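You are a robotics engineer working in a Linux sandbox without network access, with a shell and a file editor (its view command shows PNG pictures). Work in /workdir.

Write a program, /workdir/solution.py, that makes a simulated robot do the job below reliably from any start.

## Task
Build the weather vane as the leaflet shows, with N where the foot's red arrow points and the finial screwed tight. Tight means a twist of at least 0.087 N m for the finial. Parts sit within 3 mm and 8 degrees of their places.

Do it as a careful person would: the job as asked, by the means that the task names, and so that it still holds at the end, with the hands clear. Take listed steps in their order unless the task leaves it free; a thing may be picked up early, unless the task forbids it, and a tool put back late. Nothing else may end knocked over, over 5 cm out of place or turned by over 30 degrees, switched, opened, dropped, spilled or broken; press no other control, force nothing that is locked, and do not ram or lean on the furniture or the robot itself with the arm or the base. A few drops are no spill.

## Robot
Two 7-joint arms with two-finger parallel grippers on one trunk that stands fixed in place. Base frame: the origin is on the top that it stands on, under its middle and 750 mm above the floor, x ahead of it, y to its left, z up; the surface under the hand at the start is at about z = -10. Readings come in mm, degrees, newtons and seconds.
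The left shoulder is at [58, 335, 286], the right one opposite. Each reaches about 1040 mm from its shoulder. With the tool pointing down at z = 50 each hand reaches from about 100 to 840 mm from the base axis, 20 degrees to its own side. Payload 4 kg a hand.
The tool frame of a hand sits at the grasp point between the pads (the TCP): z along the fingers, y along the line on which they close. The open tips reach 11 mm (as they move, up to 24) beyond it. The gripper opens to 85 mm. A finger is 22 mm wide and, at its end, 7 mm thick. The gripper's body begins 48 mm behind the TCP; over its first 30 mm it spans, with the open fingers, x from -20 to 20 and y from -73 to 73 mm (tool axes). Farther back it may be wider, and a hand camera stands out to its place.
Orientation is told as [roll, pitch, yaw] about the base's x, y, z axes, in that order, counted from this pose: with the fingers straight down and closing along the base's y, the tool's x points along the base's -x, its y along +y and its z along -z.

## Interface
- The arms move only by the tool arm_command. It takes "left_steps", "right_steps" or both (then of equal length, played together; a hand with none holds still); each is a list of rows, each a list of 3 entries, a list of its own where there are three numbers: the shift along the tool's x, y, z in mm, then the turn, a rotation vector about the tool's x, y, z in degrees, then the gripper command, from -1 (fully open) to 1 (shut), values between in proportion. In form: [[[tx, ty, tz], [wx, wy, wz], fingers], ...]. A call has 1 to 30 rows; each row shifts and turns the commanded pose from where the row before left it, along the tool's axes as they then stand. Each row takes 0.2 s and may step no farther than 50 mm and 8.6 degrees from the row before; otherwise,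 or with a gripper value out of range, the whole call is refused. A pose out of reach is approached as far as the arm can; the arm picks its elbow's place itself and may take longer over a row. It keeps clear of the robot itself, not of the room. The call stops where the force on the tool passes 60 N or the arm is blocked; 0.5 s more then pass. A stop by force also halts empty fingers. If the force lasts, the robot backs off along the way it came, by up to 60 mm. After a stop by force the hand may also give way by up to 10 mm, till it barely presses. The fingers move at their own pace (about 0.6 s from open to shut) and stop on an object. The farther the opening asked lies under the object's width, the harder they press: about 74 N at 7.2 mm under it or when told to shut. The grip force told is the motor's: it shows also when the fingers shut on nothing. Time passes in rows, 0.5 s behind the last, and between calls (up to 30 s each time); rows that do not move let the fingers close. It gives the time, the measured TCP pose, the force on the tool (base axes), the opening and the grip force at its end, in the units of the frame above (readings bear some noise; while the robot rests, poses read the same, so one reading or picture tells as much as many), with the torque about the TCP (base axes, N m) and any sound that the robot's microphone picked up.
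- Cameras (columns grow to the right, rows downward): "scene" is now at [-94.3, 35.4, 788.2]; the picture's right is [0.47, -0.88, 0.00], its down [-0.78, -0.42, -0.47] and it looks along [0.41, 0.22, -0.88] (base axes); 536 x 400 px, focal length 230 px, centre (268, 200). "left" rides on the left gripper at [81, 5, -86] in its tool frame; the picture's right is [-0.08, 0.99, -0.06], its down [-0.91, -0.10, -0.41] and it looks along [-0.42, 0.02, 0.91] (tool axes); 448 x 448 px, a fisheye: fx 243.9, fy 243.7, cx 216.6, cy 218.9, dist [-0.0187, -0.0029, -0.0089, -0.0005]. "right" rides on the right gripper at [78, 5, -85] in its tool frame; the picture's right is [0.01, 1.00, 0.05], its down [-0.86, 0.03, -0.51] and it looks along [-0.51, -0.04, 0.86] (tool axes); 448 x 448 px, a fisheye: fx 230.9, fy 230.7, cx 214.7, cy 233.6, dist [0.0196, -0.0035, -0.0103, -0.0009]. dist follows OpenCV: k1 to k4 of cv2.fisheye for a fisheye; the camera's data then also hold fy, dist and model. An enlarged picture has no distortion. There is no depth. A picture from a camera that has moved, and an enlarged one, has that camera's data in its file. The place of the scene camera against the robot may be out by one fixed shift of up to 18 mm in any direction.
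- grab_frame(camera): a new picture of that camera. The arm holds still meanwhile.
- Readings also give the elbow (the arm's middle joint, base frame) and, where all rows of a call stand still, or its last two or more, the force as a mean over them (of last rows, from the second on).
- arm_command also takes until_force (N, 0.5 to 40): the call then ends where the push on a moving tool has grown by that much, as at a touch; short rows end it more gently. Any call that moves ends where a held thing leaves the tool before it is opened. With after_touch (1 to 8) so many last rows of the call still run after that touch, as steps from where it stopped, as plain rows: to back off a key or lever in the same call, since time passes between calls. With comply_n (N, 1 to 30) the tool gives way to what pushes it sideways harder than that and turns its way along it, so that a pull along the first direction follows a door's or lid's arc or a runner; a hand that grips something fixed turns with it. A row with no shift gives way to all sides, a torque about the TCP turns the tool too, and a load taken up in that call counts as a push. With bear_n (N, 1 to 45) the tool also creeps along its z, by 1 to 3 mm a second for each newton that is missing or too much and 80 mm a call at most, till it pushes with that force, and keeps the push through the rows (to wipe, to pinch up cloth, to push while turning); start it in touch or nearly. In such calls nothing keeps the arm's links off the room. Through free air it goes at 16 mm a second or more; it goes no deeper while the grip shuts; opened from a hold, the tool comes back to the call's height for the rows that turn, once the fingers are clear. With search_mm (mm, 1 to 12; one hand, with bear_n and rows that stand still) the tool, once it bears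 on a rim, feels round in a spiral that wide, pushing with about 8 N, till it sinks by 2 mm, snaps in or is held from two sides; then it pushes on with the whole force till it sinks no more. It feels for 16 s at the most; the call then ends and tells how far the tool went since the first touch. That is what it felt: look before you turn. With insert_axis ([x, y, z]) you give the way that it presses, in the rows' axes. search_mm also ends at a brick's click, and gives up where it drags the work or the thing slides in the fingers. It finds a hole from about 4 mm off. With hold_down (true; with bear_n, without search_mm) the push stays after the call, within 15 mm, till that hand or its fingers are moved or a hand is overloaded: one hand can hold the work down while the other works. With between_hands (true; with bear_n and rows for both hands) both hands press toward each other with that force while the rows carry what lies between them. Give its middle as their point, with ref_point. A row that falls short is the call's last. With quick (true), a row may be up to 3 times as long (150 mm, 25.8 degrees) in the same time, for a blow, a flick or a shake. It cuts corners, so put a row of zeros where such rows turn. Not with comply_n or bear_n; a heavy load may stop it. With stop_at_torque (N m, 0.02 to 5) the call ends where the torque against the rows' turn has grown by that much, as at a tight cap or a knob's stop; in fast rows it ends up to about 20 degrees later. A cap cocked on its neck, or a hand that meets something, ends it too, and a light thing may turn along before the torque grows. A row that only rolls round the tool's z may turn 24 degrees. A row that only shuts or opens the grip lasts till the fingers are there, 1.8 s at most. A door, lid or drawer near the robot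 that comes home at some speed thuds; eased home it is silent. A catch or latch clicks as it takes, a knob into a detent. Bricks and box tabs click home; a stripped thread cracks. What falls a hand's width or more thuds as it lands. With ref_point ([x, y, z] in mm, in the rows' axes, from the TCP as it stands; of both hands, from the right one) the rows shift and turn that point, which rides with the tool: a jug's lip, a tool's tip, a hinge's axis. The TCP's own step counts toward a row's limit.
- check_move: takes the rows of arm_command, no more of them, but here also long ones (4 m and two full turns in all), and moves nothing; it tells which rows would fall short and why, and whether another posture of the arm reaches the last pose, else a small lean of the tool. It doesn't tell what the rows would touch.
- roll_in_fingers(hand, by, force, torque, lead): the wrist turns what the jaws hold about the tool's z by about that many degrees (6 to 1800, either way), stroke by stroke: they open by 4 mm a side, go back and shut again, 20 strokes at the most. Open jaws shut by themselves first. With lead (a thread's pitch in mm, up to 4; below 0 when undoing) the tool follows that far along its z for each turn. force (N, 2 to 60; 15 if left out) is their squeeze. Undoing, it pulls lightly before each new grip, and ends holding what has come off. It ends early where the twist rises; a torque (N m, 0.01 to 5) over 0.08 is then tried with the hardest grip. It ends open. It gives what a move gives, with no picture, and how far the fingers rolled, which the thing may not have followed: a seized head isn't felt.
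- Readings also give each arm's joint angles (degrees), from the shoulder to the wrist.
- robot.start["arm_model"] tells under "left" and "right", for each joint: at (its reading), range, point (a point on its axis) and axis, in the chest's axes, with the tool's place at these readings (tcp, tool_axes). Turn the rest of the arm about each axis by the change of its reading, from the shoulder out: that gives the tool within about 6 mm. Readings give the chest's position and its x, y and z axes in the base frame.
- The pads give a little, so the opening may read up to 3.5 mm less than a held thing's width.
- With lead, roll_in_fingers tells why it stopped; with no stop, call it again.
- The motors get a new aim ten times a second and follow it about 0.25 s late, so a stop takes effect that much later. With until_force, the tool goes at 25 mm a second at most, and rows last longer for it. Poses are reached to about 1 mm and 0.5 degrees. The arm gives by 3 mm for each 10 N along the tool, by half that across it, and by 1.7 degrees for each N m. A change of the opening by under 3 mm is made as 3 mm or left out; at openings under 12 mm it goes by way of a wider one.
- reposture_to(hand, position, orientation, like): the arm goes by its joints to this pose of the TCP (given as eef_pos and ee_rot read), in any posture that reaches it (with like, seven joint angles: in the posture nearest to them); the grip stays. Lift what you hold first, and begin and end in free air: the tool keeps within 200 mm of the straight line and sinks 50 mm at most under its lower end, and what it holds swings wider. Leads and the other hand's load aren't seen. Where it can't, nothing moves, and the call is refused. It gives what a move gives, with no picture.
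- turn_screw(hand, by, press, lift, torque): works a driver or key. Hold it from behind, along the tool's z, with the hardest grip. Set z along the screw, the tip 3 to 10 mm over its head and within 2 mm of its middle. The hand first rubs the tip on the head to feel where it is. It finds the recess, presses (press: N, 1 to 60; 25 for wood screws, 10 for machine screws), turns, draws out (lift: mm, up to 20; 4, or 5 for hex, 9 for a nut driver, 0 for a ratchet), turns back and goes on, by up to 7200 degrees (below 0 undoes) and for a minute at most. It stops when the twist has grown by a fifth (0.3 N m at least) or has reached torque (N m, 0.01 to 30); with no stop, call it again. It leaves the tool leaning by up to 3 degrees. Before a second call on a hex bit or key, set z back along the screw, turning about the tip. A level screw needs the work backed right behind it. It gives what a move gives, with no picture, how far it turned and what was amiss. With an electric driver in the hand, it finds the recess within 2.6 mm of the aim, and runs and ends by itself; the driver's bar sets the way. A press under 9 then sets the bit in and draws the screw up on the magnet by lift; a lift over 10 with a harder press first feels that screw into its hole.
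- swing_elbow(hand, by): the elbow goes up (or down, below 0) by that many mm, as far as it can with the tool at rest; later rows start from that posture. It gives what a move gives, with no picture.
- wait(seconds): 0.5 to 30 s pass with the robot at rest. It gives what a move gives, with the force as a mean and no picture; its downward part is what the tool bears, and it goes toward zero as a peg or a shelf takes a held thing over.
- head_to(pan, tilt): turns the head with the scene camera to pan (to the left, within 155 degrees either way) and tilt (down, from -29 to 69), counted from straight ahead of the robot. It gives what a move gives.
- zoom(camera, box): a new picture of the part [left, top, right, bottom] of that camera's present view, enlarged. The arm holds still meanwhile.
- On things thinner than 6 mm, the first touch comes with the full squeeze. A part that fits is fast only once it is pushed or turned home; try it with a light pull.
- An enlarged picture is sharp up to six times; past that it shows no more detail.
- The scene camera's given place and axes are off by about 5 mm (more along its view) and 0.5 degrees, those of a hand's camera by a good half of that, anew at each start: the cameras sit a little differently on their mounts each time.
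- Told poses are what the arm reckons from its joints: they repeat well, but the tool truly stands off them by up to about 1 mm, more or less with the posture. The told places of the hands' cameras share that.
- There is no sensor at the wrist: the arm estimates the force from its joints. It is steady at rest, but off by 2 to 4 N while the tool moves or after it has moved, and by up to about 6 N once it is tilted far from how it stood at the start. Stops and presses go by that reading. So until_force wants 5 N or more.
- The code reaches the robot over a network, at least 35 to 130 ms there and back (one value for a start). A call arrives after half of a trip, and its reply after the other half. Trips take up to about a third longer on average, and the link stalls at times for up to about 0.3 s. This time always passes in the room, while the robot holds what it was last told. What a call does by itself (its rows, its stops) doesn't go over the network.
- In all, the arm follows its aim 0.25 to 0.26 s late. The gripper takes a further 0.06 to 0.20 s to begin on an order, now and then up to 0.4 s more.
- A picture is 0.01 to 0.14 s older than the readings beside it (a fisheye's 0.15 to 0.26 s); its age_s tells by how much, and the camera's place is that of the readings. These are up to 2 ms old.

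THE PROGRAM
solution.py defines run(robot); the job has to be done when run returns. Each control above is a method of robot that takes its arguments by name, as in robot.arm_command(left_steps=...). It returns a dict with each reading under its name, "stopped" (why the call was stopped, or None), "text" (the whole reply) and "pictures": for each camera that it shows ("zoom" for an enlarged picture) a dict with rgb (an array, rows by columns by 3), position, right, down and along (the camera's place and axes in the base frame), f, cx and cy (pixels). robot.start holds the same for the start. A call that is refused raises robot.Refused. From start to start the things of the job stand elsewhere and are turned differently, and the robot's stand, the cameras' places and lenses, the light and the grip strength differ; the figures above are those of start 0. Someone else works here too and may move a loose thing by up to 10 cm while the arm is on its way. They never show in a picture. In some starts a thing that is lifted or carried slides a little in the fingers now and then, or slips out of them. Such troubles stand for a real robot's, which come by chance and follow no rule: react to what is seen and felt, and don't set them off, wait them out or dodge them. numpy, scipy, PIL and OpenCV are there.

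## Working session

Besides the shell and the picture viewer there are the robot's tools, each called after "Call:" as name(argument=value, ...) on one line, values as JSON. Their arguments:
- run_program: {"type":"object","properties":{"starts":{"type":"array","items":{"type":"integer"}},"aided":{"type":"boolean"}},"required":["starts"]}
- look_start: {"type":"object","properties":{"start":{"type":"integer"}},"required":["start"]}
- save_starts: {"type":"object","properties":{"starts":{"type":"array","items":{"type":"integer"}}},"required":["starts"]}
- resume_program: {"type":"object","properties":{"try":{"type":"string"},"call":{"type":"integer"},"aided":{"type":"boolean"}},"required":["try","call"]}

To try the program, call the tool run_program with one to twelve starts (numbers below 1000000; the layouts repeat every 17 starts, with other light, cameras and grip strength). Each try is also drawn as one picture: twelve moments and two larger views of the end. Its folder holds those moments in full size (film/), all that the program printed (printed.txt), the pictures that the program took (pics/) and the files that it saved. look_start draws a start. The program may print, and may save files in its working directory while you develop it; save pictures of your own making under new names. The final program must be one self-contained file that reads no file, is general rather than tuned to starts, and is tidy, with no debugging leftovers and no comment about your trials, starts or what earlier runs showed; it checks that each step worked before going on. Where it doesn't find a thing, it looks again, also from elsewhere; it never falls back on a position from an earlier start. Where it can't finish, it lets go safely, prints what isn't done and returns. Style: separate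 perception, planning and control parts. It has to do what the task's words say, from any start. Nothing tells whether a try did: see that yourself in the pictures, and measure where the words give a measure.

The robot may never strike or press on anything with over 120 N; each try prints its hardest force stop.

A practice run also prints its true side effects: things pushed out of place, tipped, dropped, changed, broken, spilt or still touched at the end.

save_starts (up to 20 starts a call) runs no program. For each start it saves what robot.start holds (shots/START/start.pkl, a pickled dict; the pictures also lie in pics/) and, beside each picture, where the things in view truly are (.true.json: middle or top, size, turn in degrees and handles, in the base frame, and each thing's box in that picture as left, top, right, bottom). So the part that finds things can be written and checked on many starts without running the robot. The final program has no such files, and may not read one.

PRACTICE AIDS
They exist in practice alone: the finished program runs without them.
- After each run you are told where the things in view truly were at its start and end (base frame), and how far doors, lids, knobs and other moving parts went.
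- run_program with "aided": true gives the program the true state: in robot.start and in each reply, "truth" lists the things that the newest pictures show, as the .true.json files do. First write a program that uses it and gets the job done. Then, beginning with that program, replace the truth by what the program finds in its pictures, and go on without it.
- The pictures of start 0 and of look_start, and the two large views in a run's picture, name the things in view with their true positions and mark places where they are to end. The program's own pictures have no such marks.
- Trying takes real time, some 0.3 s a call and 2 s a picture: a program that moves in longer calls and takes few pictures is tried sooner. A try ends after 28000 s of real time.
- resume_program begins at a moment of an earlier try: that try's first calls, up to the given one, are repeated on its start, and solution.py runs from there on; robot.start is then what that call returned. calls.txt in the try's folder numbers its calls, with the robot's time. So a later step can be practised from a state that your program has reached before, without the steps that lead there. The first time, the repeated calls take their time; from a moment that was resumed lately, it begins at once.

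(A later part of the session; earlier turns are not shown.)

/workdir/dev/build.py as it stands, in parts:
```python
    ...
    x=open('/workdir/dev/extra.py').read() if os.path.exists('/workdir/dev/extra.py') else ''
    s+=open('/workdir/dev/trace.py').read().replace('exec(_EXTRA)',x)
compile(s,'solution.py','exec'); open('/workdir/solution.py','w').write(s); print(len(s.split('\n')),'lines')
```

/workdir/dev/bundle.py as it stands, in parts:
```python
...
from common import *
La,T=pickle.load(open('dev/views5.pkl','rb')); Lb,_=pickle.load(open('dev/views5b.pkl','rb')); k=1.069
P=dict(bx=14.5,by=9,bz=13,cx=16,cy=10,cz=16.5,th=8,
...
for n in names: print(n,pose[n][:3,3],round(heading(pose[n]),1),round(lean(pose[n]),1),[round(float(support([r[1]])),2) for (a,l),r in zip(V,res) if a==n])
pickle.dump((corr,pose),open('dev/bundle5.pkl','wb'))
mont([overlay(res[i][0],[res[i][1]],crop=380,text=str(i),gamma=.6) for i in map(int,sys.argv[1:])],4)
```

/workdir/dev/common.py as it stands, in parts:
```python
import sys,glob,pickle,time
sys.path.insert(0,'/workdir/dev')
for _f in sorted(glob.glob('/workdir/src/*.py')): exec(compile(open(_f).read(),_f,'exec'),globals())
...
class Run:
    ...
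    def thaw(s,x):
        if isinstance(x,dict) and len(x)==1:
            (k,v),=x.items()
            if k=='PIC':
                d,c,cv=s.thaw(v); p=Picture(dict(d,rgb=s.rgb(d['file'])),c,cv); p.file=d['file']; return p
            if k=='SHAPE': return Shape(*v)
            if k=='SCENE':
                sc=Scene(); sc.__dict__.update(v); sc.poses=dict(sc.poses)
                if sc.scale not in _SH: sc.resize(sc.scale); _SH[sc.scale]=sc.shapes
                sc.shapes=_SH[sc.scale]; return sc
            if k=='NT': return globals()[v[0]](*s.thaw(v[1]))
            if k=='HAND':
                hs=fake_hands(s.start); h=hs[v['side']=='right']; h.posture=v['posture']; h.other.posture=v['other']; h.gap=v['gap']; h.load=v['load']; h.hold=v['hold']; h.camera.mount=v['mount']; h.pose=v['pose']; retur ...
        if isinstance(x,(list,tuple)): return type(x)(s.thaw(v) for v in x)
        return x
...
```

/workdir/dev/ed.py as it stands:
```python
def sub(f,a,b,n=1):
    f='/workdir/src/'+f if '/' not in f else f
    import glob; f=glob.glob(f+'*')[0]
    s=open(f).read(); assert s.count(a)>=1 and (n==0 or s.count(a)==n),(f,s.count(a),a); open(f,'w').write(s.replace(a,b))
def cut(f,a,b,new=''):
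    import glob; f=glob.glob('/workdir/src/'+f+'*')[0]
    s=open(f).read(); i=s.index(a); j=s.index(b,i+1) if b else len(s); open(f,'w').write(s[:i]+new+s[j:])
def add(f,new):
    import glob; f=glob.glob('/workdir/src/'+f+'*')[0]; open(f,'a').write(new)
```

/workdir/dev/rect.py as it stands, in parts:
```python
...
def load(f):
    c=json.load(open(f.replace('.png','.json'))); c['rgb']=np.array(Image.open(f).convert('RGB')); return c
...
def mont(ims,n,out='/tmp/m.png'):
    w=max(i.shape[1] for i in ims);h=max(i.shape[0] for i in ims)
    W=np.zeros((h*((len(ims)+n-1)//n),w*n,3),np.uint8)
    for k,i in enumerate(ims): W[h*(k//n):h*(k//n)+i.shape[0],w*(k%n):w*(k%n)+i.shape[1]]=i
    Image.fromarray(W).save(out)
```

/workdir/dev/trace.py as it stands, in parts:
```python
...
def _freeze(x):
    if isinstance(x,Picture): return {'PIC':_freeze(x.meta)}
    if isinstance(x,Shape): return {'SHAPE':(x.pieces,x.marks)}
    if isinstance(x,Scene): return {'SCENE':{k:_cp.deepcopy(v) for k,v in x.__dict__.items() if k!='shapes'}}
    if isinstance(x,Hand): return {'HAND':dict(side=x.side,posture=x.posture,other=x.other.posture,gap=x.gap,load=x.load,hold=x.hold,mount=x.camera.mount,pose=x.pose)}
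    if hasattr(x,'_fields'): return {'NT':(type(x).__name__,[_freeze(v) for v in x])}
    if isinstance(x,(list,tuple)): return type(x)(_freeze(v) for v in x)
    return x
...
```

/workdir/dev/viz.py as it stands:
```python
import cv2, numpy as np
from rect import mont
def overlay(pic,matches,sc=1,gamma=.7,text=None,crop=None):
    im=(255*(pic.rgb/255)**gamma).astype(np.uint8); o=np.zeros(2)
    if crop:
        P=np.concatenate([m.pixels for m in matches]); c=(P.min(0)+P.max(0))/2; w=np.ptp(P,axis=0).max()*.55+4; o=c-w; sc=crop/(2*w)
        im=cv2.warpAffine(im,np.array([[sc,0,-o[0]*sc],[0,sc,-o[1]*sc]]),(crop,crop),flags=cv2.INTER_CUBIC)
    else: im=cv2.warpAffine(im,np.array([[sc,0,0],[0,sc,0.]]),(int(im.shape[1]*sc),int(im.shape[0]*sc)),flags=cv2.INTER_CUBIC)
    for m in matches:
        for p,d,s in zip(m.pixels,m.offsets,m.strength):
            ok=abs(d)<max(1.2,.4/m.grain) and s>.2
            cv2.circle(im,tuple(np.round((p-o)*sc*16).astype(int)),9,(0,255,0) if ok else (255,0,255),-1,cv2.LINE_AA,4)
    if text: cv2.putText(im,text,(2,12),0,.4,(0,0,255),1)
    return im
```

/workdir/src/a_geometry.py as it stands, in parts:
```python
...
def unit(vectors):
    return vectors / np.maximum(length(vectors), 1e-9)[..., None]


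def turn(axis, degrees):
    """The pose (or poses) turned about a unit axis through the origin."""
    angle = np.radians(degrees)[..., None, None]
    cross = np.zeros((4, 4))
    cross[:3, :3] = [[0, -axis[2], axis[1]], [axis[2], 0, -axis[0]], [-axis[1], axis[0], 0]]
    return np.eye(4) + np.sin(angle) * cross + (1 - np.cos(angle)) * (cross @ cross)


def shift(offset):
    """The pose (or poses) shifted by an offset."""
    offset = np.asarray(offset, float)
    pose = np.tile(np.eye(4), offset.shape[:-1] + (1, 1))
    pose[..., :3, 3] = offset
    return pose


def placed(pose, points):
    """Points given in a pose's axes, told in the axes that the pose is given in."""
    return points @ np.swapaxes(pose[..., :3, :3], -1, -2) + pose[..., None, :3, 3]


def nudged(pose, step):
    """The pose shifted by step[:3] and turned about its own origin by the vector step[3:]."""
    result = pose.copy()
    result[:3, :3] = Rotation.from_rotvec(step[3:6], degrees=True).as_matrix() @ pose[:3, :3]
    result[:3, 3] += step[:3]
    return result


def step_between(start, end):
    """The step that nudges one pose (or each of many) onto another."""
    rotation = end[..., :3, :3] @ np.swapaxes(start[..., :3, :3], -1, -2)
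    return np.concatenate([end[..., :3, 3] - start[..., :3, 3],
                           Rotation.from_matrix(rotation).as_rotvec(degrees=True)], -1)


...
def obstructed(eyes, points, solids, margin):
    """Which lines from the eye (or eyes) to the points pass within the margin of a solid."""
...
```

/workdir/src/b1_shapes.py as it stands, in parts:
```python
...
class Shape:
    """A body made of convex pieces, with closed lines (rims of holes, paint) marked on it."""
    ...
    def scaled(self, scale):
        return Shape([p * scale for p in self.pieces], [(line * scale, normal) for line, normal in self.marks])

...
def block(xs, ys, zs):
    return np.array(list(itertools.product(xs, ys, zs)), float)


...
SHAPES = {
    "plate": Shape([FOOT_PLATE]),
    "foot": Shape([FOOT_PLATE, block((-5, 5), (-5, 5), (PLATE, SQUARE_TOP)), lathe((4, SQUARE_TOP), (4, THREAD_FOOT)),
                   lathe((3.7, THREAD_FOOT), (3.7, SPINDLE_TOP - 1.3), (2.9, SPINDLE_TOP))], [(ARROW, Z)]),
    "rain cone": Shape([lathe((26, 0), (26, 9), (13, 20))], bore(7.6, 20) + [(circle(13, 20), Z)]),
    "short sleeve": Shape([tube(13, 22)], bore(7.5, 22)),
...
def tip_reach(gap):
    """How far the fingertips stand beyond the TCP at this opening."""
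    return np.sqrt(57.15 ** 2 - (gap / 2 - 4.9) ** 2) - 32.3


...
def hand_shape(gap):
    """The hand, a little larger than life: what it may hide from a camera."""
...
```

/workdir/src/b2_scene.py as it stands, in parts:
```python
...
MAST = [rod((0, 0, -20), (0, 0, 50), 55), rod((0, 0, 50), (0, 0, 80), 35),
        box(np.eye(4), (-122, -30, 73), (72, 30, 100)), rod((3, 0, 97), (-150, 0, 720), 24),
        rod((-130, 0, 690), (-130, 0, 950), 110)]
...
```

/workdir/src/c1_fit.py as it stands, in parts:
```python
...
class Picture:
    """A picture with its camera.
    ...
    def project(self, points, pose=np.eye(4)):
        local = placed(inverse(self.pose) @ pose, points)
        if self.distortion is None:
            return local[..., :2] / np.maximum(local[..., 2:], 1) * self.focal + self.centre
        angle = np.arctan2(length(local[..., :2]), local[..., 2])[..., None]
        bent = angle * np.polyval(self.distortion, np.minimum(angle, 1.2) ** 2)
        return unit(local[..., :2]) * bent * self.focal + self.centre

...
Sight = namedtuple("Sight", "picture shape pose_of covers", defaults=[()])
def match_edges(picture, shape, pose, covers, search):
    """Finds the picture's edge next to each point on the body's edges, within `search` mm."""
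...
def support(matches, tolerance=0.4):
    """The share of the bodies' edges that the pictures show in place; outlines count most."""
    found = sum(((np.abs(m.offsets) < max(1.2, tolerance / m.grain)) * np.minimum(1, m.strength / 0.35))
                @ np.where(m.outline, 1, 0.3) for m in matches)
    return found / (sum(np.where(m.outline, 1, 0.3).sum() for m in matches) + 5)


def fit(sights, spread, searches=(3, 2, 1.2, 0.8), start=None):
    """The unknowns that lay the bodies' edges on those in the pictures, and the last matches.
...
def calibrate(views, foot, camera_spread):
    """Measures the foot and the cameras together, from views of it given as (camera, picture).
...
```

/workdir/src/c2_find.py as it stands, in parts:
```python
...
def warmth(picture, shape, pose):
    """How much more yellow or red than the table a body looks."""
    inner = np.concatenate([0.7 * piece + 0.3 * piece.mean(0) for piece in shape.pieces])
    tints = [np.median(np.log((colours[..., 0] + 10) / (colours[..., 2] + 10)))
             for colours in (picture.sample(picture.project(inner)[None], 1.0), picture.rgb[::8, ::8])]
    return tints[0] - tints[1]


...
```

```bash
cd /workdir && cut -c1-330 $(ls -d runs/* | tail -1)/log.txt | sed 's/array//g; s/  */ /g'
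```

```text
[7 t17 r12] locate_leaflet#0 1.4s [596.8 231. -5. ] -93.87 454.91
[8 t17 r13] find_foot#1 0.1s p4 [251.5 290. -4.6] -90.19 1.05
[9 t27 r17] view#1 4.0s [251.5 290. 65.4] ('left', ([170.3, 360.6, 471.6]), ([ 2.8, -18.9, -2.2, 105.8, -0.5, 93. , -143.1]))
[10 t27 r18] find_foot#2 0.1s p5 [263.4 267.6 -4.6] -89.93 1.03
[11 t32 r21] view#2 2.6s [263.4 267.6 65.4] ('left', ([215.3, 42.3, 257.7]), ([ 91.3, 33.2, -0.7, 111.4, 23. , 83.8, -86. ]))
[12 t32 r21] find_foot#3 0.1s p6 [268.4 264.8 -4.7] -90.33 1.01
[14 t41 r27] view#3 5.6s [268.4 264.8 65.3] ('left', ([ 62.7, 449.2, 225.3]), ([ -93.1, 37.1, 4.1, 126.6, -23.3, 77.2, -103.1]))
[15 t41 r27] find_foot#4 0.1s p7 [263.5 265.3 -4.9] -90.00 1.00
[16 t43 r28] view#4 1.0s [263.5 265.3 65.1] ('left', ([139.6, 457.6, 258. ]), ([ -71.5, 28.3, 0.4, 122.4, -25.1, 77.4, -117.6]))
[17 t43 r29] find_foot#5 0.1s p8 [263.9 265.5 -4.7] -89.75 1.01
[18 t48 r32] view#5 2.5s [263.9 265.5 65.3] ('left', ([242.1, 330.5, 459.3]), ([ 18. , -39.5, -0.3, 121. , 1. , 80.6, -37.9]))
[19 t48 r32] find_foot#6 0.1s p9 [268.3 267.1 -4.6] -89.82 1.04
[20 t51 r34] view#6 1.5s [268.3 267.1 65.4] ('left', ([220. , 214.1, 458.7]), ([ 61.9, -37. , 0.4, 121.1, 14.6, 84.9, -18.1]))
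[21 t51 r34] find_foot#7 0.1s p10 [269.2 265.6 -4.4] -89.89 1.05
[22 t60 r39] view#7 5.1s [269.2 265.6 65.6] ('left', ([ 87.9, 206.8, 335.6]), ([ 96.8, 7. , 0.7, 122.8, 23.8, 81.6, 140.7]))
[23 t60 r40] find_foot#8 0.1s p11 [264.9 268.3 -4.7] -89.82 1.02
[25 t74 r48] view#8 7.8s [264.9 268.3 65.3] ('right', ([284.1, 163.2, 470.4]), ([ 49.1, 14. , -2. , 88.2, -25.6, 60.3, 59.6]))
[26 t74 r48] find_foot#9 0.1s p12 [264.4 271.7 -4.3] -90.32 1.05
[27 t76 r50] view#9 1.5s [264.4 271.7 65.7] ('right', ([454.4, 144.9, 259.3]), ([ 31.2, 43.3, -1.2, 87.6, -56.2, 68.7, 48.3]))
[28 t76 r51] find_foot#10 0.1s p13 [271.2 269.9 -4.2] -90.47 1.04
[29 t82 r54] view#10 3.4s [271.2 269.9 65.8] ('right', ([315.7, 41.4, 200.9]), ([ 43.9, 26.9, 0. , 114.6, -76.7, 37.9, -58.9]))
[30 t82 r55] find_foot#11 0.1s p14 [268.8 255.2 -5. ] -90.52 1.00
[31 t87 r57] view#11 2.5s [268.8 255.2 65. ] ('right', ([ 94.7, 103.5, 257.8]), ([ 89.9, 19.9, -2.8, 108.4, -131.8, -38.4, -86.2]))
[32 t87 r58] find_foot#12 0.1s p15 [258.9 257.4 -4.7] -90.34 1.02
[34 t96 r62] view#12 4.7s [258.9 257.4 65.3] ('right', ([189.7, 243.7, 459.2]), ([73.3, 19.3, -1.4, 76.1, 2.4, 66.6, 27.3]))
[35 t96 r63] find_foot#13 0.1s p16 [264.5 271.9 -4.4] -90.49 1.05
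[36 t97 r64] view#13 0.9s [264.5 271.9 65.6] ('right', ([329.5, 249.9, 459.4]), ([ 59.4, 28.2, -0.3, 62.1, -12.7, 77.1, 11.7]))
[37 t97 r64] find_foot#14 0.1s p17 [269.8 271.6 -4.3] -90.29 1.05
[38 t101 r66] view#14 2.1s [269.8 271.6 65.7] ('right', ([304.7, 86.4, 336. ]), ([ 67.4, 9.5, 3.7, 120.4, -31.1, 15.1, -30.1]))
[39 t101 r67] find_foot#15 0.1s p18 [273.6 265.2 -4.3] -90.52 1.04
[39 t101 r68] calibrate#16 0.6s [266.6 265.5 -7.9] -90.24 1.0519 {'left': [-0.11, 2.5, -4.44, -0.04, 0.06, 0.36], 'right': [0.23, 5.77, 2.32, -0.09, 0.02, -0.04]} [0.83, 0.78, 0.51, 0.86, 0.97, 0.79, 0.3, 0.7, 0.83, 0.88, 0.77, 0.98, 0.86, 0.82]
[39 t101 r69] locate_leaflet#17 1.2s [611.9 207. -7.9] -93.87 455.51
[39 t101 r69] bearings done
[40 t108 r72] view#17 3.6s [260. 565.5 12.1] ('right', ([259. , 453.8, 427.4]), ([71. , 50. , -2.6, 35.1, -7.3, 66.3, 18.9]))
[42 t108 r74] identify#19 0.3s p20 [378. 461.5 -7.9] compass cross [375.4 461.2 -7.9] yaw 75.67 lean 0.00 sup 0.81 shown 0.98
[43 t108 r75] identify#21 0.7s p21 [ 18. 674.5 -7.9] rain cone [ 24.5 666.3 13. ] yaw 180.00 lean 180.00 sup 0.79 shown 1.00
[44 t108 r77] identify#23 0.6s p22 [378. 740.5 -7.9] long sleeve [386.5 715. 1.5] yaw 121.61 lean 89.98 sup 0.52 shown 1.00
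[45 t108 r78] identify#25 0.7s p23 [271.5 644.5 -7.9] short sleeve [266.3 641.1 -7.9] yaw 0.00 lean 0.00 sup 0.78 shown 1.00
[46 t108 r80] identify#27 0.7s p24 [232.5 527.5 -7.9] short sleeve [233.1 524.1 -7.9] yaw 0.00 lean 0.00 sup 0.77 shown 1.00
[47 t108 r81] identify#29 0.2s p25 [213. 625. -7.9] long sleeve [212.3 618.7 -7.9] yaw 0.00 lean 0.00 sup 0.92 shown 1.00
[48 t108 r82] identify#31 0.7s p26 [ 94.5 281.5 -7.9] long sleeve [ 98.6 329.2 1.5] yaw -140.09 lean 89.99 sup 0.44 shown 0.51
[49 t116 r84] view#32 2.2s [260. -64.5 12.1] ('right', ([342.6, 9. , 427.6]), ([ 53.1, 7.4, 1.1, 91.7, 0.1, 80.7, -11.1]))
[51 t116 r86] identify#34 0.9s p28 [ 265. -220.5 -7.9] short sleeve [ 274.8 -212.7 5.7] yaw -21.39 lean 90.04 sup 0.62 shown 1.00
[52 t116 r88] identify#36 1.0s p29 [ 25. 174. -7.9] long sleeve [ 13. 184.6 1.4] yaw -52.62 lean 89.90 sup 0.54 shown 1.00
[53 t116 r90] identify#38 0.8s p30 [ 91. 259.5 -7.9] rain cone [104.3 256.4 19.3] yaw -127.50 lean 89.86 sup 0.66 shown 1.00
[54 t116 r92] identify#40 0.7s p31 [341.5 94.5 -7.9] rain cone [352.8 92.2 19.2] yaw -127.89 lean 89.73 sup 0.56 shown 1.00
[55 t116 r93] identify#42 0.7s p32 [427. 40.5 -7.9] long sleeve [427.2 26.2 1.4] yaw 95.21 lean 89.75 sup 0.61 shown 1.00
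[56 t116 r95] identify#44 0.7s p33 [ 79. -16.5 -7.9] short sleeve [ 88.3 -26.2 5.7] yaw -72.78 lean 90.07 sup 0.44 shown 1.00
[57 t116 r96] identify#46 0.6s p34 [ -95. -112.5 -7.9] long sleeve [-102.5 -133.3 1.5] yaw 84.65 lean 89.92 sup 0.48 shown 0.55
[58 t124 r98] view#47 1.5s [320. 295.5 12.1] ('right', ([406.6, 227.9, 427.2]), ([ 53.3, 29.6, -1.4, 66.5, -14.1, 68.4, -1. ]))
[60 t124 r100] identify#49 1.0s p36 [ 77.6 266.2 -7.9] rain cone [109.7 239.8 19.2] yaw 104.67 lean 89.77 sup 0.57 shown 1.00
[61 t124 r102] identify#51 0.7s p37 [377.6 755.2 -7.9] rain cone [374.8 706.8 19.2] yaw 57.57 lean 89.91 sup 0.58 shown 1.00
[62 t124 r104] identify#53 1.1s p38 [ 14.6 161.2 -7.9] long sleeve [ 15.2 158.1 1.4] yaw 18.95 lean 89.81 sup 0.52 shown 1.00
[63 t124 r106] identify#55 0.7s p39 [428.6 26.2 -7.9] short sleeve [430.2 39.7 5.7] yaw -0.57 lean 90.20 sup 0.67 shown 0.73
[64 t124 r107] identify#57 0.7s p40 [340.1 95.2 -7.9] long sleeve [326.3 119.3 1.5] yaw 118.72 lean 90.04 sup 0.56 shown 0.79
[65 t124 r109] identify#59 0.7s p41 [233.6 534.7 -7.9] short sleeve [236.8 519.9 -8. ] yaw 0.00 lean 0.00 sup 0.61 shown 1.00
[66 t124 r111] identify#61 0.8s p42 [377.6 402.7 -7.9] short sleeve [345.3 377.2 5.8] yaw 164.71 lean 90.43 sup 0.65 shown 0.85
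[67 t124 r112] identify#63 0.2s p43 [284.6 644.2 -7.9] short sleeve [266.3 643.8 -7.9] yaw 0.00 lean 0.00 sup 0.88 shown 1.00
[69 t137 r116] view#64 3.6s [-70. -34.5 12.1] ('right', ([-121.8, -135. , 426.5]), ([129.5, -26.5, -2.2, 124.6, 8. , 62.6, 21.1]))
[71 t137 r118] identify#66 1.1s p45 [ 242.8 -152.1 -7.9] long sleeve [ 240.3 -141.1 1.6] yaw -50.91 lean 90.30 sup 0.54 shown 1.00
[72 t137 r120] identify#68 1.1s p46 [-127.7 -236.1 -7.9] short sleeve [-120.6 -256.3 5.7] yaw 0.43 lean 89.97 sup 0.47 shown 1.00
[73 t137 r122] identify#70 1.1s p47 [-76.7 147.9 -7.9] rain cone [-95.6 106.4 18.9] yaw -0.60 lean 87.69 sup 0.52 shown 1.00
[74 t137 r124] identify#72 1.1s p48 [-96.2 -66.6 -7.9] compass cross [-47.1 -19.7 -7.9] yaw 59.88 lean 0.00 sup 0.19 shown 0.67
[75 t137 r126] identify#74 0.7s p49 [ 89.8 -23.1 -7.9] short sleeve [ 87.2 -26.3 5.8] yaw -57.30 lean 90.45 sup 0.60 shown 1.00
[76 t137 r128] identify#76 0.7s p50 [-100.7 269.4 -7.9] rain cone [-95.5 259.1 19.4] yaw -0.06 lean 90.67 sup 0.50 shown 1.00
[78 t151 r132] view#77 4.4s [ 680. -154.5 12.1] ('right', ([ 572.4, -122.6, 427. ]), ([ 37.8, 17.9, 1. , 91.2, 28.8, 55.4, -66.2]))
[80 t151 r134] identify#79 0.6s p52 [424.5 44.7 -7.9] short sleeve [405.3 44.1 5.7] yaw 177.30 lean 90.16 sup 0.50 shown 0.54
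[81 t154 r136] view#80 1.8s [230. 265.5 12.1] ('right', ([275.2, 165. , 427.8]), ([ 72.2, 14.4, -1.6, 89.3, 2.5, 55.3, -51.7]))
[83 t154 r138] identify#82 0.9s p54 [ 251.6 -181.5 -7.9] long sleeve [ 258.9 -192.4 1.5] yaw -62.30 lean 90.12 sup 0.48 shown 1.00
[84 t154 r139] identify#84 0.3s p55 [ 23.6 160.5 -7.9] W [ 39.6 164.1 -7.9] yaw 40.32 lean 0.00 sup 0.87 shown 1.00
[85 t154 r140] identify#86 0.2s p56 [377.6 736.5 -7.9] copper ball [371.4 737.4 -8. ] yaw 0.00 lean 0.00 sup 0.80 shown 1.00
[86 t154 r142] identify#88 1.0s p57 [ 92.6 264. -7.9] long sleeve [ 97.3 234.3 1.5] yaw 113.37 lean 89.92 sup 0.55 shown 1.00
[87 t154 r143] identify#90 0.6s p58 [430.1 28.5 -7.9] long sleeve [422.5 13.1 1.5] yaw -94.90 lean 90.15 sup 0.62 shown 1.00
[88 t154 r145] identify#92 0.7s p59 [343.1 93. -7.9] short sleeve [348.2 103.4 5.6] yaw -128.27 lean 89.87 sup 0.58 shown 1.00
[89 t154 r146] identify#94 0.7s p60 [233.6 531. -7.9] short sleeve [245.3 517.7 5.7] yaw 175.63 lean 89.96 sup 0.54 shown 1.00
[90 t154 r148] identify#96 0.7s p61 [70.1 18. -7.9] long sleeve [74.4 4.4 1.5] yaw -43.72 lean 90.13 sup 0.30 shown 0.60
[91 t154 r150] identify#98 0.8s p62 [ 53.6 151.5 -7.9] short sleeve [ 34.6 158.6 5.7] yaw -130.08 lean 90.16 sup 0.52 shown 1.00
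[92 t154 r151] identify#100 0.7s p63 [-93.4 330. -7.9] long sleeve [-91.2 338.8 1.5] yaw 2.96 lean 90.13 sup 0.49 shown 0.53
[93 t154 r152] identify#102 0.2s p64 [283.1 639. -7.9] short sleeve [266.8 643.8 -7.9] yaw 0.00 lean 0.00 sup 0.90 shown 1.00
[94 t165 r154] view#103 1.7s [ 39.6 164.1 21.6] ('right', ([216. , 117.9, 204.9]), ([ 64.2, 34.1, -1.5, 94.4, -33.1, 61.9, -61.6]))
[95 t165 r156] identify#104 0.7s p65 [ 12.6 171.3 -7.9] long sleeve [ 46.2 173.1 -7.9] yaw 0.00 lean 0.00 sup 0.44 shown 1.00
[97 t170 r158] view#104 2.7s [500. 355.5 12.1] ('right', ([409.4, 290.8, 426.7]), ([ 69.2, 35.3, 1.7, 62.9, 17.2, 57.1, -38.2]))
[99 t170 r160] identify#106 0.7s p67 [339. 92. -7.9] long sleeve [321.1 118.3 1.5] yaw 101.23 lean 90.08 sup 0.56 shown 1.00
[100 t170 r162] identify#108 0.7s p68 [232.5 531.5 -7.9] short sleeve [229.3 530. 5.7] yaw 124.40 lean 90.06 sup 0.67 shown 1.00
[101 t170 r163] identify#110 0.8s p69 [375. 59. -7.9] None
[102 t170 r165] identify#112 0.7s p70 [387. 723.5 -7.9] long sleeve [375.8 726.2 -7.9] yaw 0.00 lean 0.00 sup 0.39 shown 0.79
[103 t170 r166] identify#114 0.2s p71 [282. 639.5 -7.9] short sleeve [264. 643.3 -7.9] yaw 0.00 lean 0.00 sup 0.90 shown 1.00
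[104 t176 r167] view#115 1.5s [ 80. 265.5 12.1] ('right', ([159.7, 189.5, 427.9]), ([ 81.8, 11.8, -2. , 92.6, -2.3, 54.6, -37.8]))
[106 t176 r170] identify#117 0.9s p73 [ 261.9 -190.4 -7.9] rain cone [ 269.3 -188.6 19.2] yaw -157.19 lean 89.77 sup 0.52 shown 0.86
[107 t176 r171] identify#119 0.7s p74 [434.4 31.6 -7.9] short sleeve [427.5 29.2 5.7] yaw -171.91 lean 90.03 sup 0.57 shown 0.76
[108 t176 r173] identify#121 1.0s p75 [ 98.4 286.6 -7.9] short sleeve [ 82.2 258.1 5.7] yaw -160.01 lean 90.25 sup 0.47 shown 1.00
[109 t176 r175] identify#123 0.8s p76 [ 35.4 160.6 -7.9] short sleeve [ 35.6 155.2 5.6] yaw 43.04 lean 89.57 sup 0.55 shown 1.00
[110 t176 r177] identify#125 0.7s p77 [344.4 91.6 -7.9] short sleeve [351.5 83.3 5.7] yaw 130.48 lean 89.95 sup 0.55 shown 1.00
[111 t176 r178] identify#127 0.7s p78 [236.4 529.6 -7.9] short sleeve [231.8 518.8 -8. ] yaw 0.00 lean 0.00 sup 0.61 shown 1.00
[112 t176 r180] identify#129 0.9s p79 [-93.6 49.6 -7.9] long sleeve [-101.8 43.3 1.5] yaw 91.13 lean 89.96 sup 0.46 shown 1.00
[113 t176 r182] identify#131 0.8s p80 [-90.6 351.1 -7.9] long sleeve [-100. 345.6 1.5] yaw 85.37 lean 89.92 sup 0.43 shown 1.00
[115 t194 r188] view#132 5.9s [680. 865.5 12.1] ('left', ([622.1, 770.2, 427.2]), ([-30.4, 33.9, 0.9, 65.4, 15.5, 54.6, -33.2]))
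[116 t194 r188] view#133 0.1s [740. 115.5 12.1] None
[117 t197 r190] view#133 1.8s [290. 205.5 12.1] ('left', ([342.9, 503.9, 316. ]), ([-37.5, 11.7, -1.7, 105.1, -20.1, 85.9, -38.7]))
[119 t197 r192] identify#135 1.0s p83 [ 40.2 192.2 -7.9] long sleeve [ 80. 230.5 1.5] yaw 69.53 lean 90.04 sup 0.62 shown 1.00
[120 t197 r194] identify#137 0.8s p84 [340.2 78.2 -7.9] short sleeve [348.4 87.8 5.6] yaw -52.79 lean 90.08 sup 0.49 shown 1.00
[121 t197 r196] identify#139 0.7s p85 [235.2 526.7 -7.9] short sleeve [237.9 527.5 -7.9] yaw 0.00 lean 0.00 sup 0.59 shown 1.00
[122 t197 r198] identify#141 0.7s p86 [-93.3 349.7 -7.9] rain cone [-64.3 327.3 19.3] yaw 112.72 lean 89.84 sup 0.51 shown 1.00
[123 t197 r199] identify#143 0.7s p87 [-96.3 402.2 -7.9] long sleeve [-96.2 415.3 1.6] yaw 86.94 lean 90.36 sup 0.58 shown 1.00
[124 t197 r201] identify#145 0.7s p88 [119.7 355.7 -7.9] long sleeve [ 78.6 378.9 1.5] yaw 22.12 lean 89.98 sup 0.62 shown 1.00
[125 t197 r203] identify#147 0.8s p89 [421.2 466.7 -7.9] rain cone [442.9 458.8 19.1] yaw -98.50 lean 89.25 sup 0.45 shown 1.00
[127 t208 r206] view#148 2.9s [ 230. -334.5 12.1] ('right', ([ 236.6, -638.1, 316.5]), ([-61.9, 15.8, 2. , 100.6, -12.7, 91.2, -22.1]))
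[129 t208 r208] identify#150 1.0s p91 [ 269. -193.8 -7.9] short sleeve [ 253. -207.3 5.6] yaw -0.35 lean 89.67 sup 0.69 shown 1.00
[130 t208 r209] identify#152 0.8s p92 [ -74.5 -259.8 -7.9] rain cone [ -29.7 -307.5 19.3] yaw 38.89 lean 90.11 sup 0.47 shown 1.00
[130 t208 r209] view#153 0.1s [560. 265.5 12.1] None
[132 t214 r212] view#153 2.5s [-10. 355.5 12.1] ('left', ([173.7, 597.2, 315.5]), ([-62.1, 7.2, 2.6, 110.8, 5.5, 91.6, 10.4]))
[134 t214 r214] identify#155 1.1s p94 [101.4 208.9 -7.9] rain cone [ 90.9 260.6 19.3] yaw -12.29 lean 89.93 sup 0.68 shown 1.00
[135 t214 r216] identify#157 0.7s p95 [236.4 525.4 -7.9] short sleeve [244.5 530. 5.7] yaw -169.21 lean 89.90 sup 0.60 shown 1.00
[136 t214 r218] identify#159 0.9s p96 [122.4 321.4 -7.9] bearing ring [105.3 310.3 6.7] yaw -178.04 lean 90.11 sup 0.41 shown 1.00
[136 t214 r218] FOUND foot [266.6 265.5 94.3] -90.24 0.00
[136 t214 r218] FOUND compass cross [375.4 461.2 5.8] 75.67 0.00
[136 t214 r218] FOUND rain cone [ 24.5 666.3 2.5] 180.00 180.00
[136 t214 r218] FOUND short sleeve [264. 643.3 3.7] 0.00 0.00
[136 t214 r218] FOUND long sleeve [212.3 618.7 13.1] 0.00 0.00
[136 t214 r218] FOUND copper ball [371.4 737.4 7.8] 0.00 0.00
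[138 t223 r222] view#161 4.0s [100. 0. 60.] ('left', ([269.6, 29.2, 159.2]), ([ 41.8, 34.4, -1.1, 109. , -35.9, 71.4, -30.5]))
[141 t229 r226] view#162 3.3s [64.3 76.6 60. ] ('left', ([192.8, 228. , 227.3]), ([ 12.8, 32.6, 1.4, 124.6, -34.7, 70.2, -117.9]))
[144 t230 r227] SETBACK reposture_to was refused: it found no way there; nothing moved
[144 t230 r227] REFUSED reposture_to was refused: it found no way there; nothing moved
[145 t230 r228] SETBACK reposture_to was refused: it found no way there; nothing moved
[145 t230 r228] REFUSED reposture_to was refused: it found no way there; nothing moved
[148 t248 r238] view#163 11.7s [-17.4 98.5 60. ] ('left', ([-85.4, 286.7, 226.6]), ([-140.2, 49. , 2.5, 134.8, -147.8, -60.7, -0.6]))
[150 t253 r242] view#164 3.1s [-76.6 64.3 60. ] ('left', ([-221. , 237.6, 189.7]), ([-154.4, 42.4, 1.3, 131.7, -139.9, -65. , 86.5]))
[155 t275 r254] view#165 12.1s [ 50. -86.6 60. ] ('left', ([ 147.3, -204.2, 188.2]), ([ 77.3, 48.9, -1.5, 67.3, -14.9, 95.1, -25.6]))
[156 t275 r255] view#166 0.0s [-17.4 -98.5 60. ] None
[156 t275 r255] SETBACK the left arm has no clear way
[156 t275 r255] SETBACK the left arm has no clear way
[156 t275 r256] SETBACK the left arm has no clear way
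[156 t275 r256] view#166 1.0s [-76.6 -64.3 60. ] None
[158 t291 r264] view#166 8.5s [ 17.4 -98.5 400. ] ('right', ([ 92. , -268.6, 471.3]), ([ 56.7, -15.4, 61.5, 128.4, -40.8, 105.5, -145.2]))
[161 t304 r272] view#167 6.9s [100. 0. 400.] ('left', ([240. , 27.3, 404.4]), ([-11.5, 34.8, -45. , 115.7, -47.3, 97. , 46.2]))
[166 t325 r284] view#168 12.1s [ 17.4 -98.5 700. ] ('right', ([ 23.6, -251.8, 669.5]), ([ 120.5, -35. , -46.5, 113.7, -104.9, -87.2, -1.3]))
[170 t339 r293] view#169 8.4s [100. 0. 700.] ('right', ([279.9, -39.4, 673. ]), ([-23.4, 23.5, -61. , 85.5, -77.1, 117.2, 0. ]))
```

```bash
cd /workdir && python3 - <<'E'
import sys; sys.path.insert(0,'/workdir/dev')
from ed import *
sub('/workdir/dev/trace.py',"{k:_cp.deepcopy(v) for","{k:_cp.deepcopy(_freeze(v)) for")
sub('/workdir/dev/common.py',"sc.poses=dict(sc.poses)","sc.poses=dict(sc.poses); sc.leaflet=s.thaw(sc.leaflet)")
E
cat > /tmp/t.py <<'E'
import sys; sys.path.insert(0,'/workdir/dev')
from common import *
from rect import load
F=sorted(f for f in glob.glob('runs/011_start8/pics/*.png') if '000_' not in f)
V=[('left' if i<12 else 'right',Picture(load(F[i]))) for i in range(5,19)]
foot,k,corr,sup=calibrate(V,shift((267,265,-8))@turn(Z,-90),3)
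print(foot[:3,3],k,{c:step_between(np.eye(4),v) for c,v in corr.items()},np.array(sup))
ims=[]
for i in range(5,19):
    p=Picture(load(F[i]),corr[V[i-5][0]]); m=match_edges(p,SHAPES['foot'].scaled(k),foot,(),.8); ims.append(overlay(p,[m],text=str(i)))
for i in (22,24,31,65,29,21): ims.append(load(F[i])['rgb'])
mont(ims,5)
E
python3 /tmp/t.py
```

```text
[266.61 265.53  -8.08] 1.0524017102866818 {'left': array([-0.74,  2.57, -4.54, -0.04,  0.14,  0.37]), 'right': array([ 0.28,  5.76,  2.16, -0.1 ,  0.01, -0.04])} [0.82 0.79 0.52 0.79 0.98 0.79 0.32 0.75 0.86 0.86 0.77 0.97 0.86 0.83]
```

View /tmp/m.png

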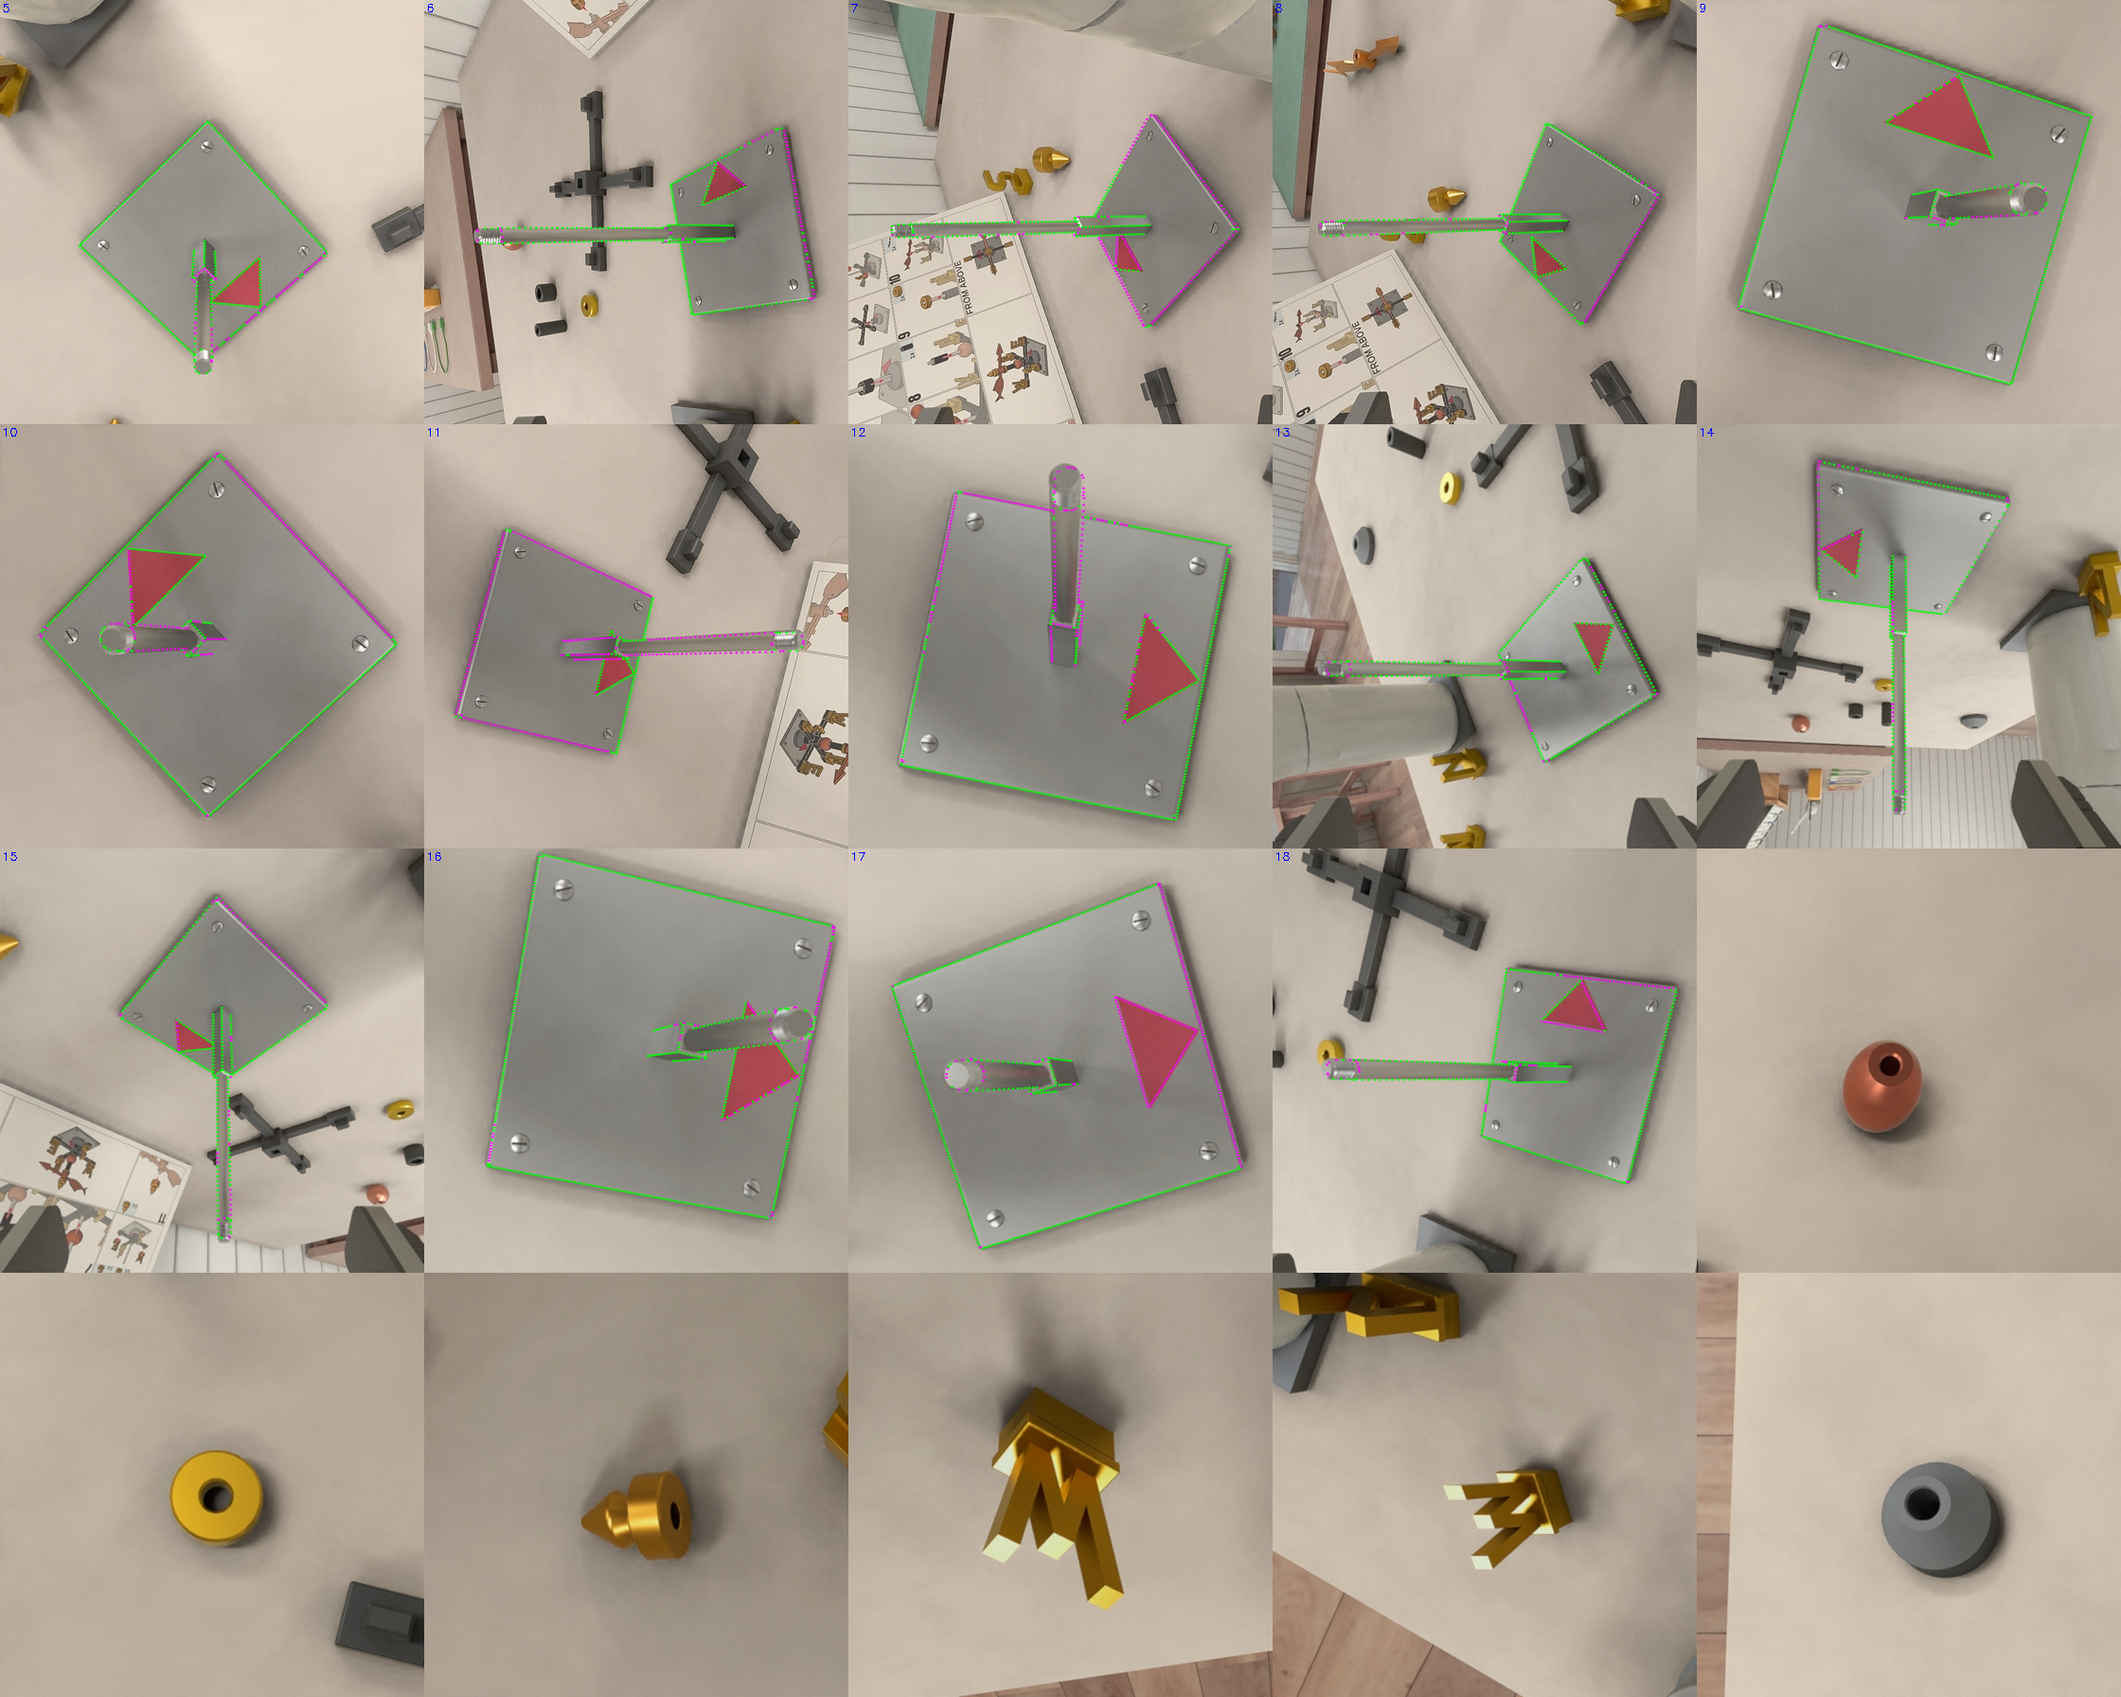

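```bash
cd /workdir && python3 - <<'E'
import sys; sys.path.insert(0,'/workdir/dev')
from ed import *
sub('c2','picture.project(inner)[None]','picture.project(inner, pose)[None]')
E
cat > /tmp/t.py <<'E'
import sys; sys.path.insert(0,'/workdir/dev')
from common import *
from rect import load
L,T=pickle.load(open('dev/views5b.pkl','rb')); corr,_=pickle.load(open('dev/bundle5.pkl','rb')); print(corr)
ims=[]
for l in L[7:13]:
    p=Picture(l['pic'],nudged(np.eye(4),corr[l['hand']])); P=shift(l['pose'][0]); P[:3,:3]=l['pose'][1]; g=l['gap']; tip=tip_reach(g)
    sh=Shape([block((-11,11),(s*g/2,s*(g/2+7.5)),(tip-37.5,tip)) for s in(1,-1)])
    v,m=fit([Sight(p,sh,lambda v:P@shift(v))],[3,3,3],(1.5,1,.6,.4))
    print(l['hand'],g,v,support(m))
    m2=match_edges(p,hand_shape(round(g)),P,(),.5)
    ims.append(overlay(p,m+[m2._replace(strength=m2.strength*0)],sc=1.4,gamma=.5))
mont(ims,3)
F=sorted(f for f in glob.glob('runs/011_start8/pics/*.png') if '000_' not in f)
ims=[]
C={'left':[-0.74,2.57,-4.54,-0.04,0.14,0.37],'right':[0.28,5.76,2.16,-0.1,0.01,-0.04]}
for f,h in zip(F[-9:],'lllllrlrr'):
    p=Picture(load(f),nudged(np.eye(4),np.array(C['left' if h=='l' else 'right']))); im=(255*(p.rgb/255)**.5).astype(np.uint8)
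    u,v=np.meshgrid(np.arange(0,448,2),np.arange(0,448,2)); d=np.stack([(u-p.centre[0])/p.focal[0],(v-p.centre[1])/p.focal[1],u*0+1],-1).reshape(-1,3)
    m=obstructed(p.eye,placed(p.pose,unit(d)*700),MAST,.5).reshape(u.shape).astype(np.uint8)
    cv2.drawContours(im,[c*2 for c in cv2.findContours(m,cv2.RETR_LIST,cv2.CHAIN_APPROX_NONE)[0]],-1,(255,0,0),1); cv2.putText(im,str(p.eye.round()),(2,14),0,.5,(0,0,255)); ims.append(im)
mont(ims,3,'/tmp/m2.png')
E
python3 /tmp/t.py
```

```text
{'left': array([-2.07, -0.18, -3.16,  0.04, -0.02, -0.1 ]), 'right': array([-0.39, -0.83,  4.23, -0.27,  0.29, -0.22])}
left 20.4 [-1.93  0.36  1.11] 0.4410857646751977
left 50.4 [ 0.45 -0.05 -0.53] 0.49965767441566655
left 85.2 [0.06 0.06 0.13] 0.6558210280452828
right 19.6 [-2.53 -0.2   0.77] 0.7271404831179444
right 49.6 [ 0.53 -0.27  0.27] 0.6588904393158269
right 85.2 [-0.74 -0.15  0.77] 0.4953282954029945
```

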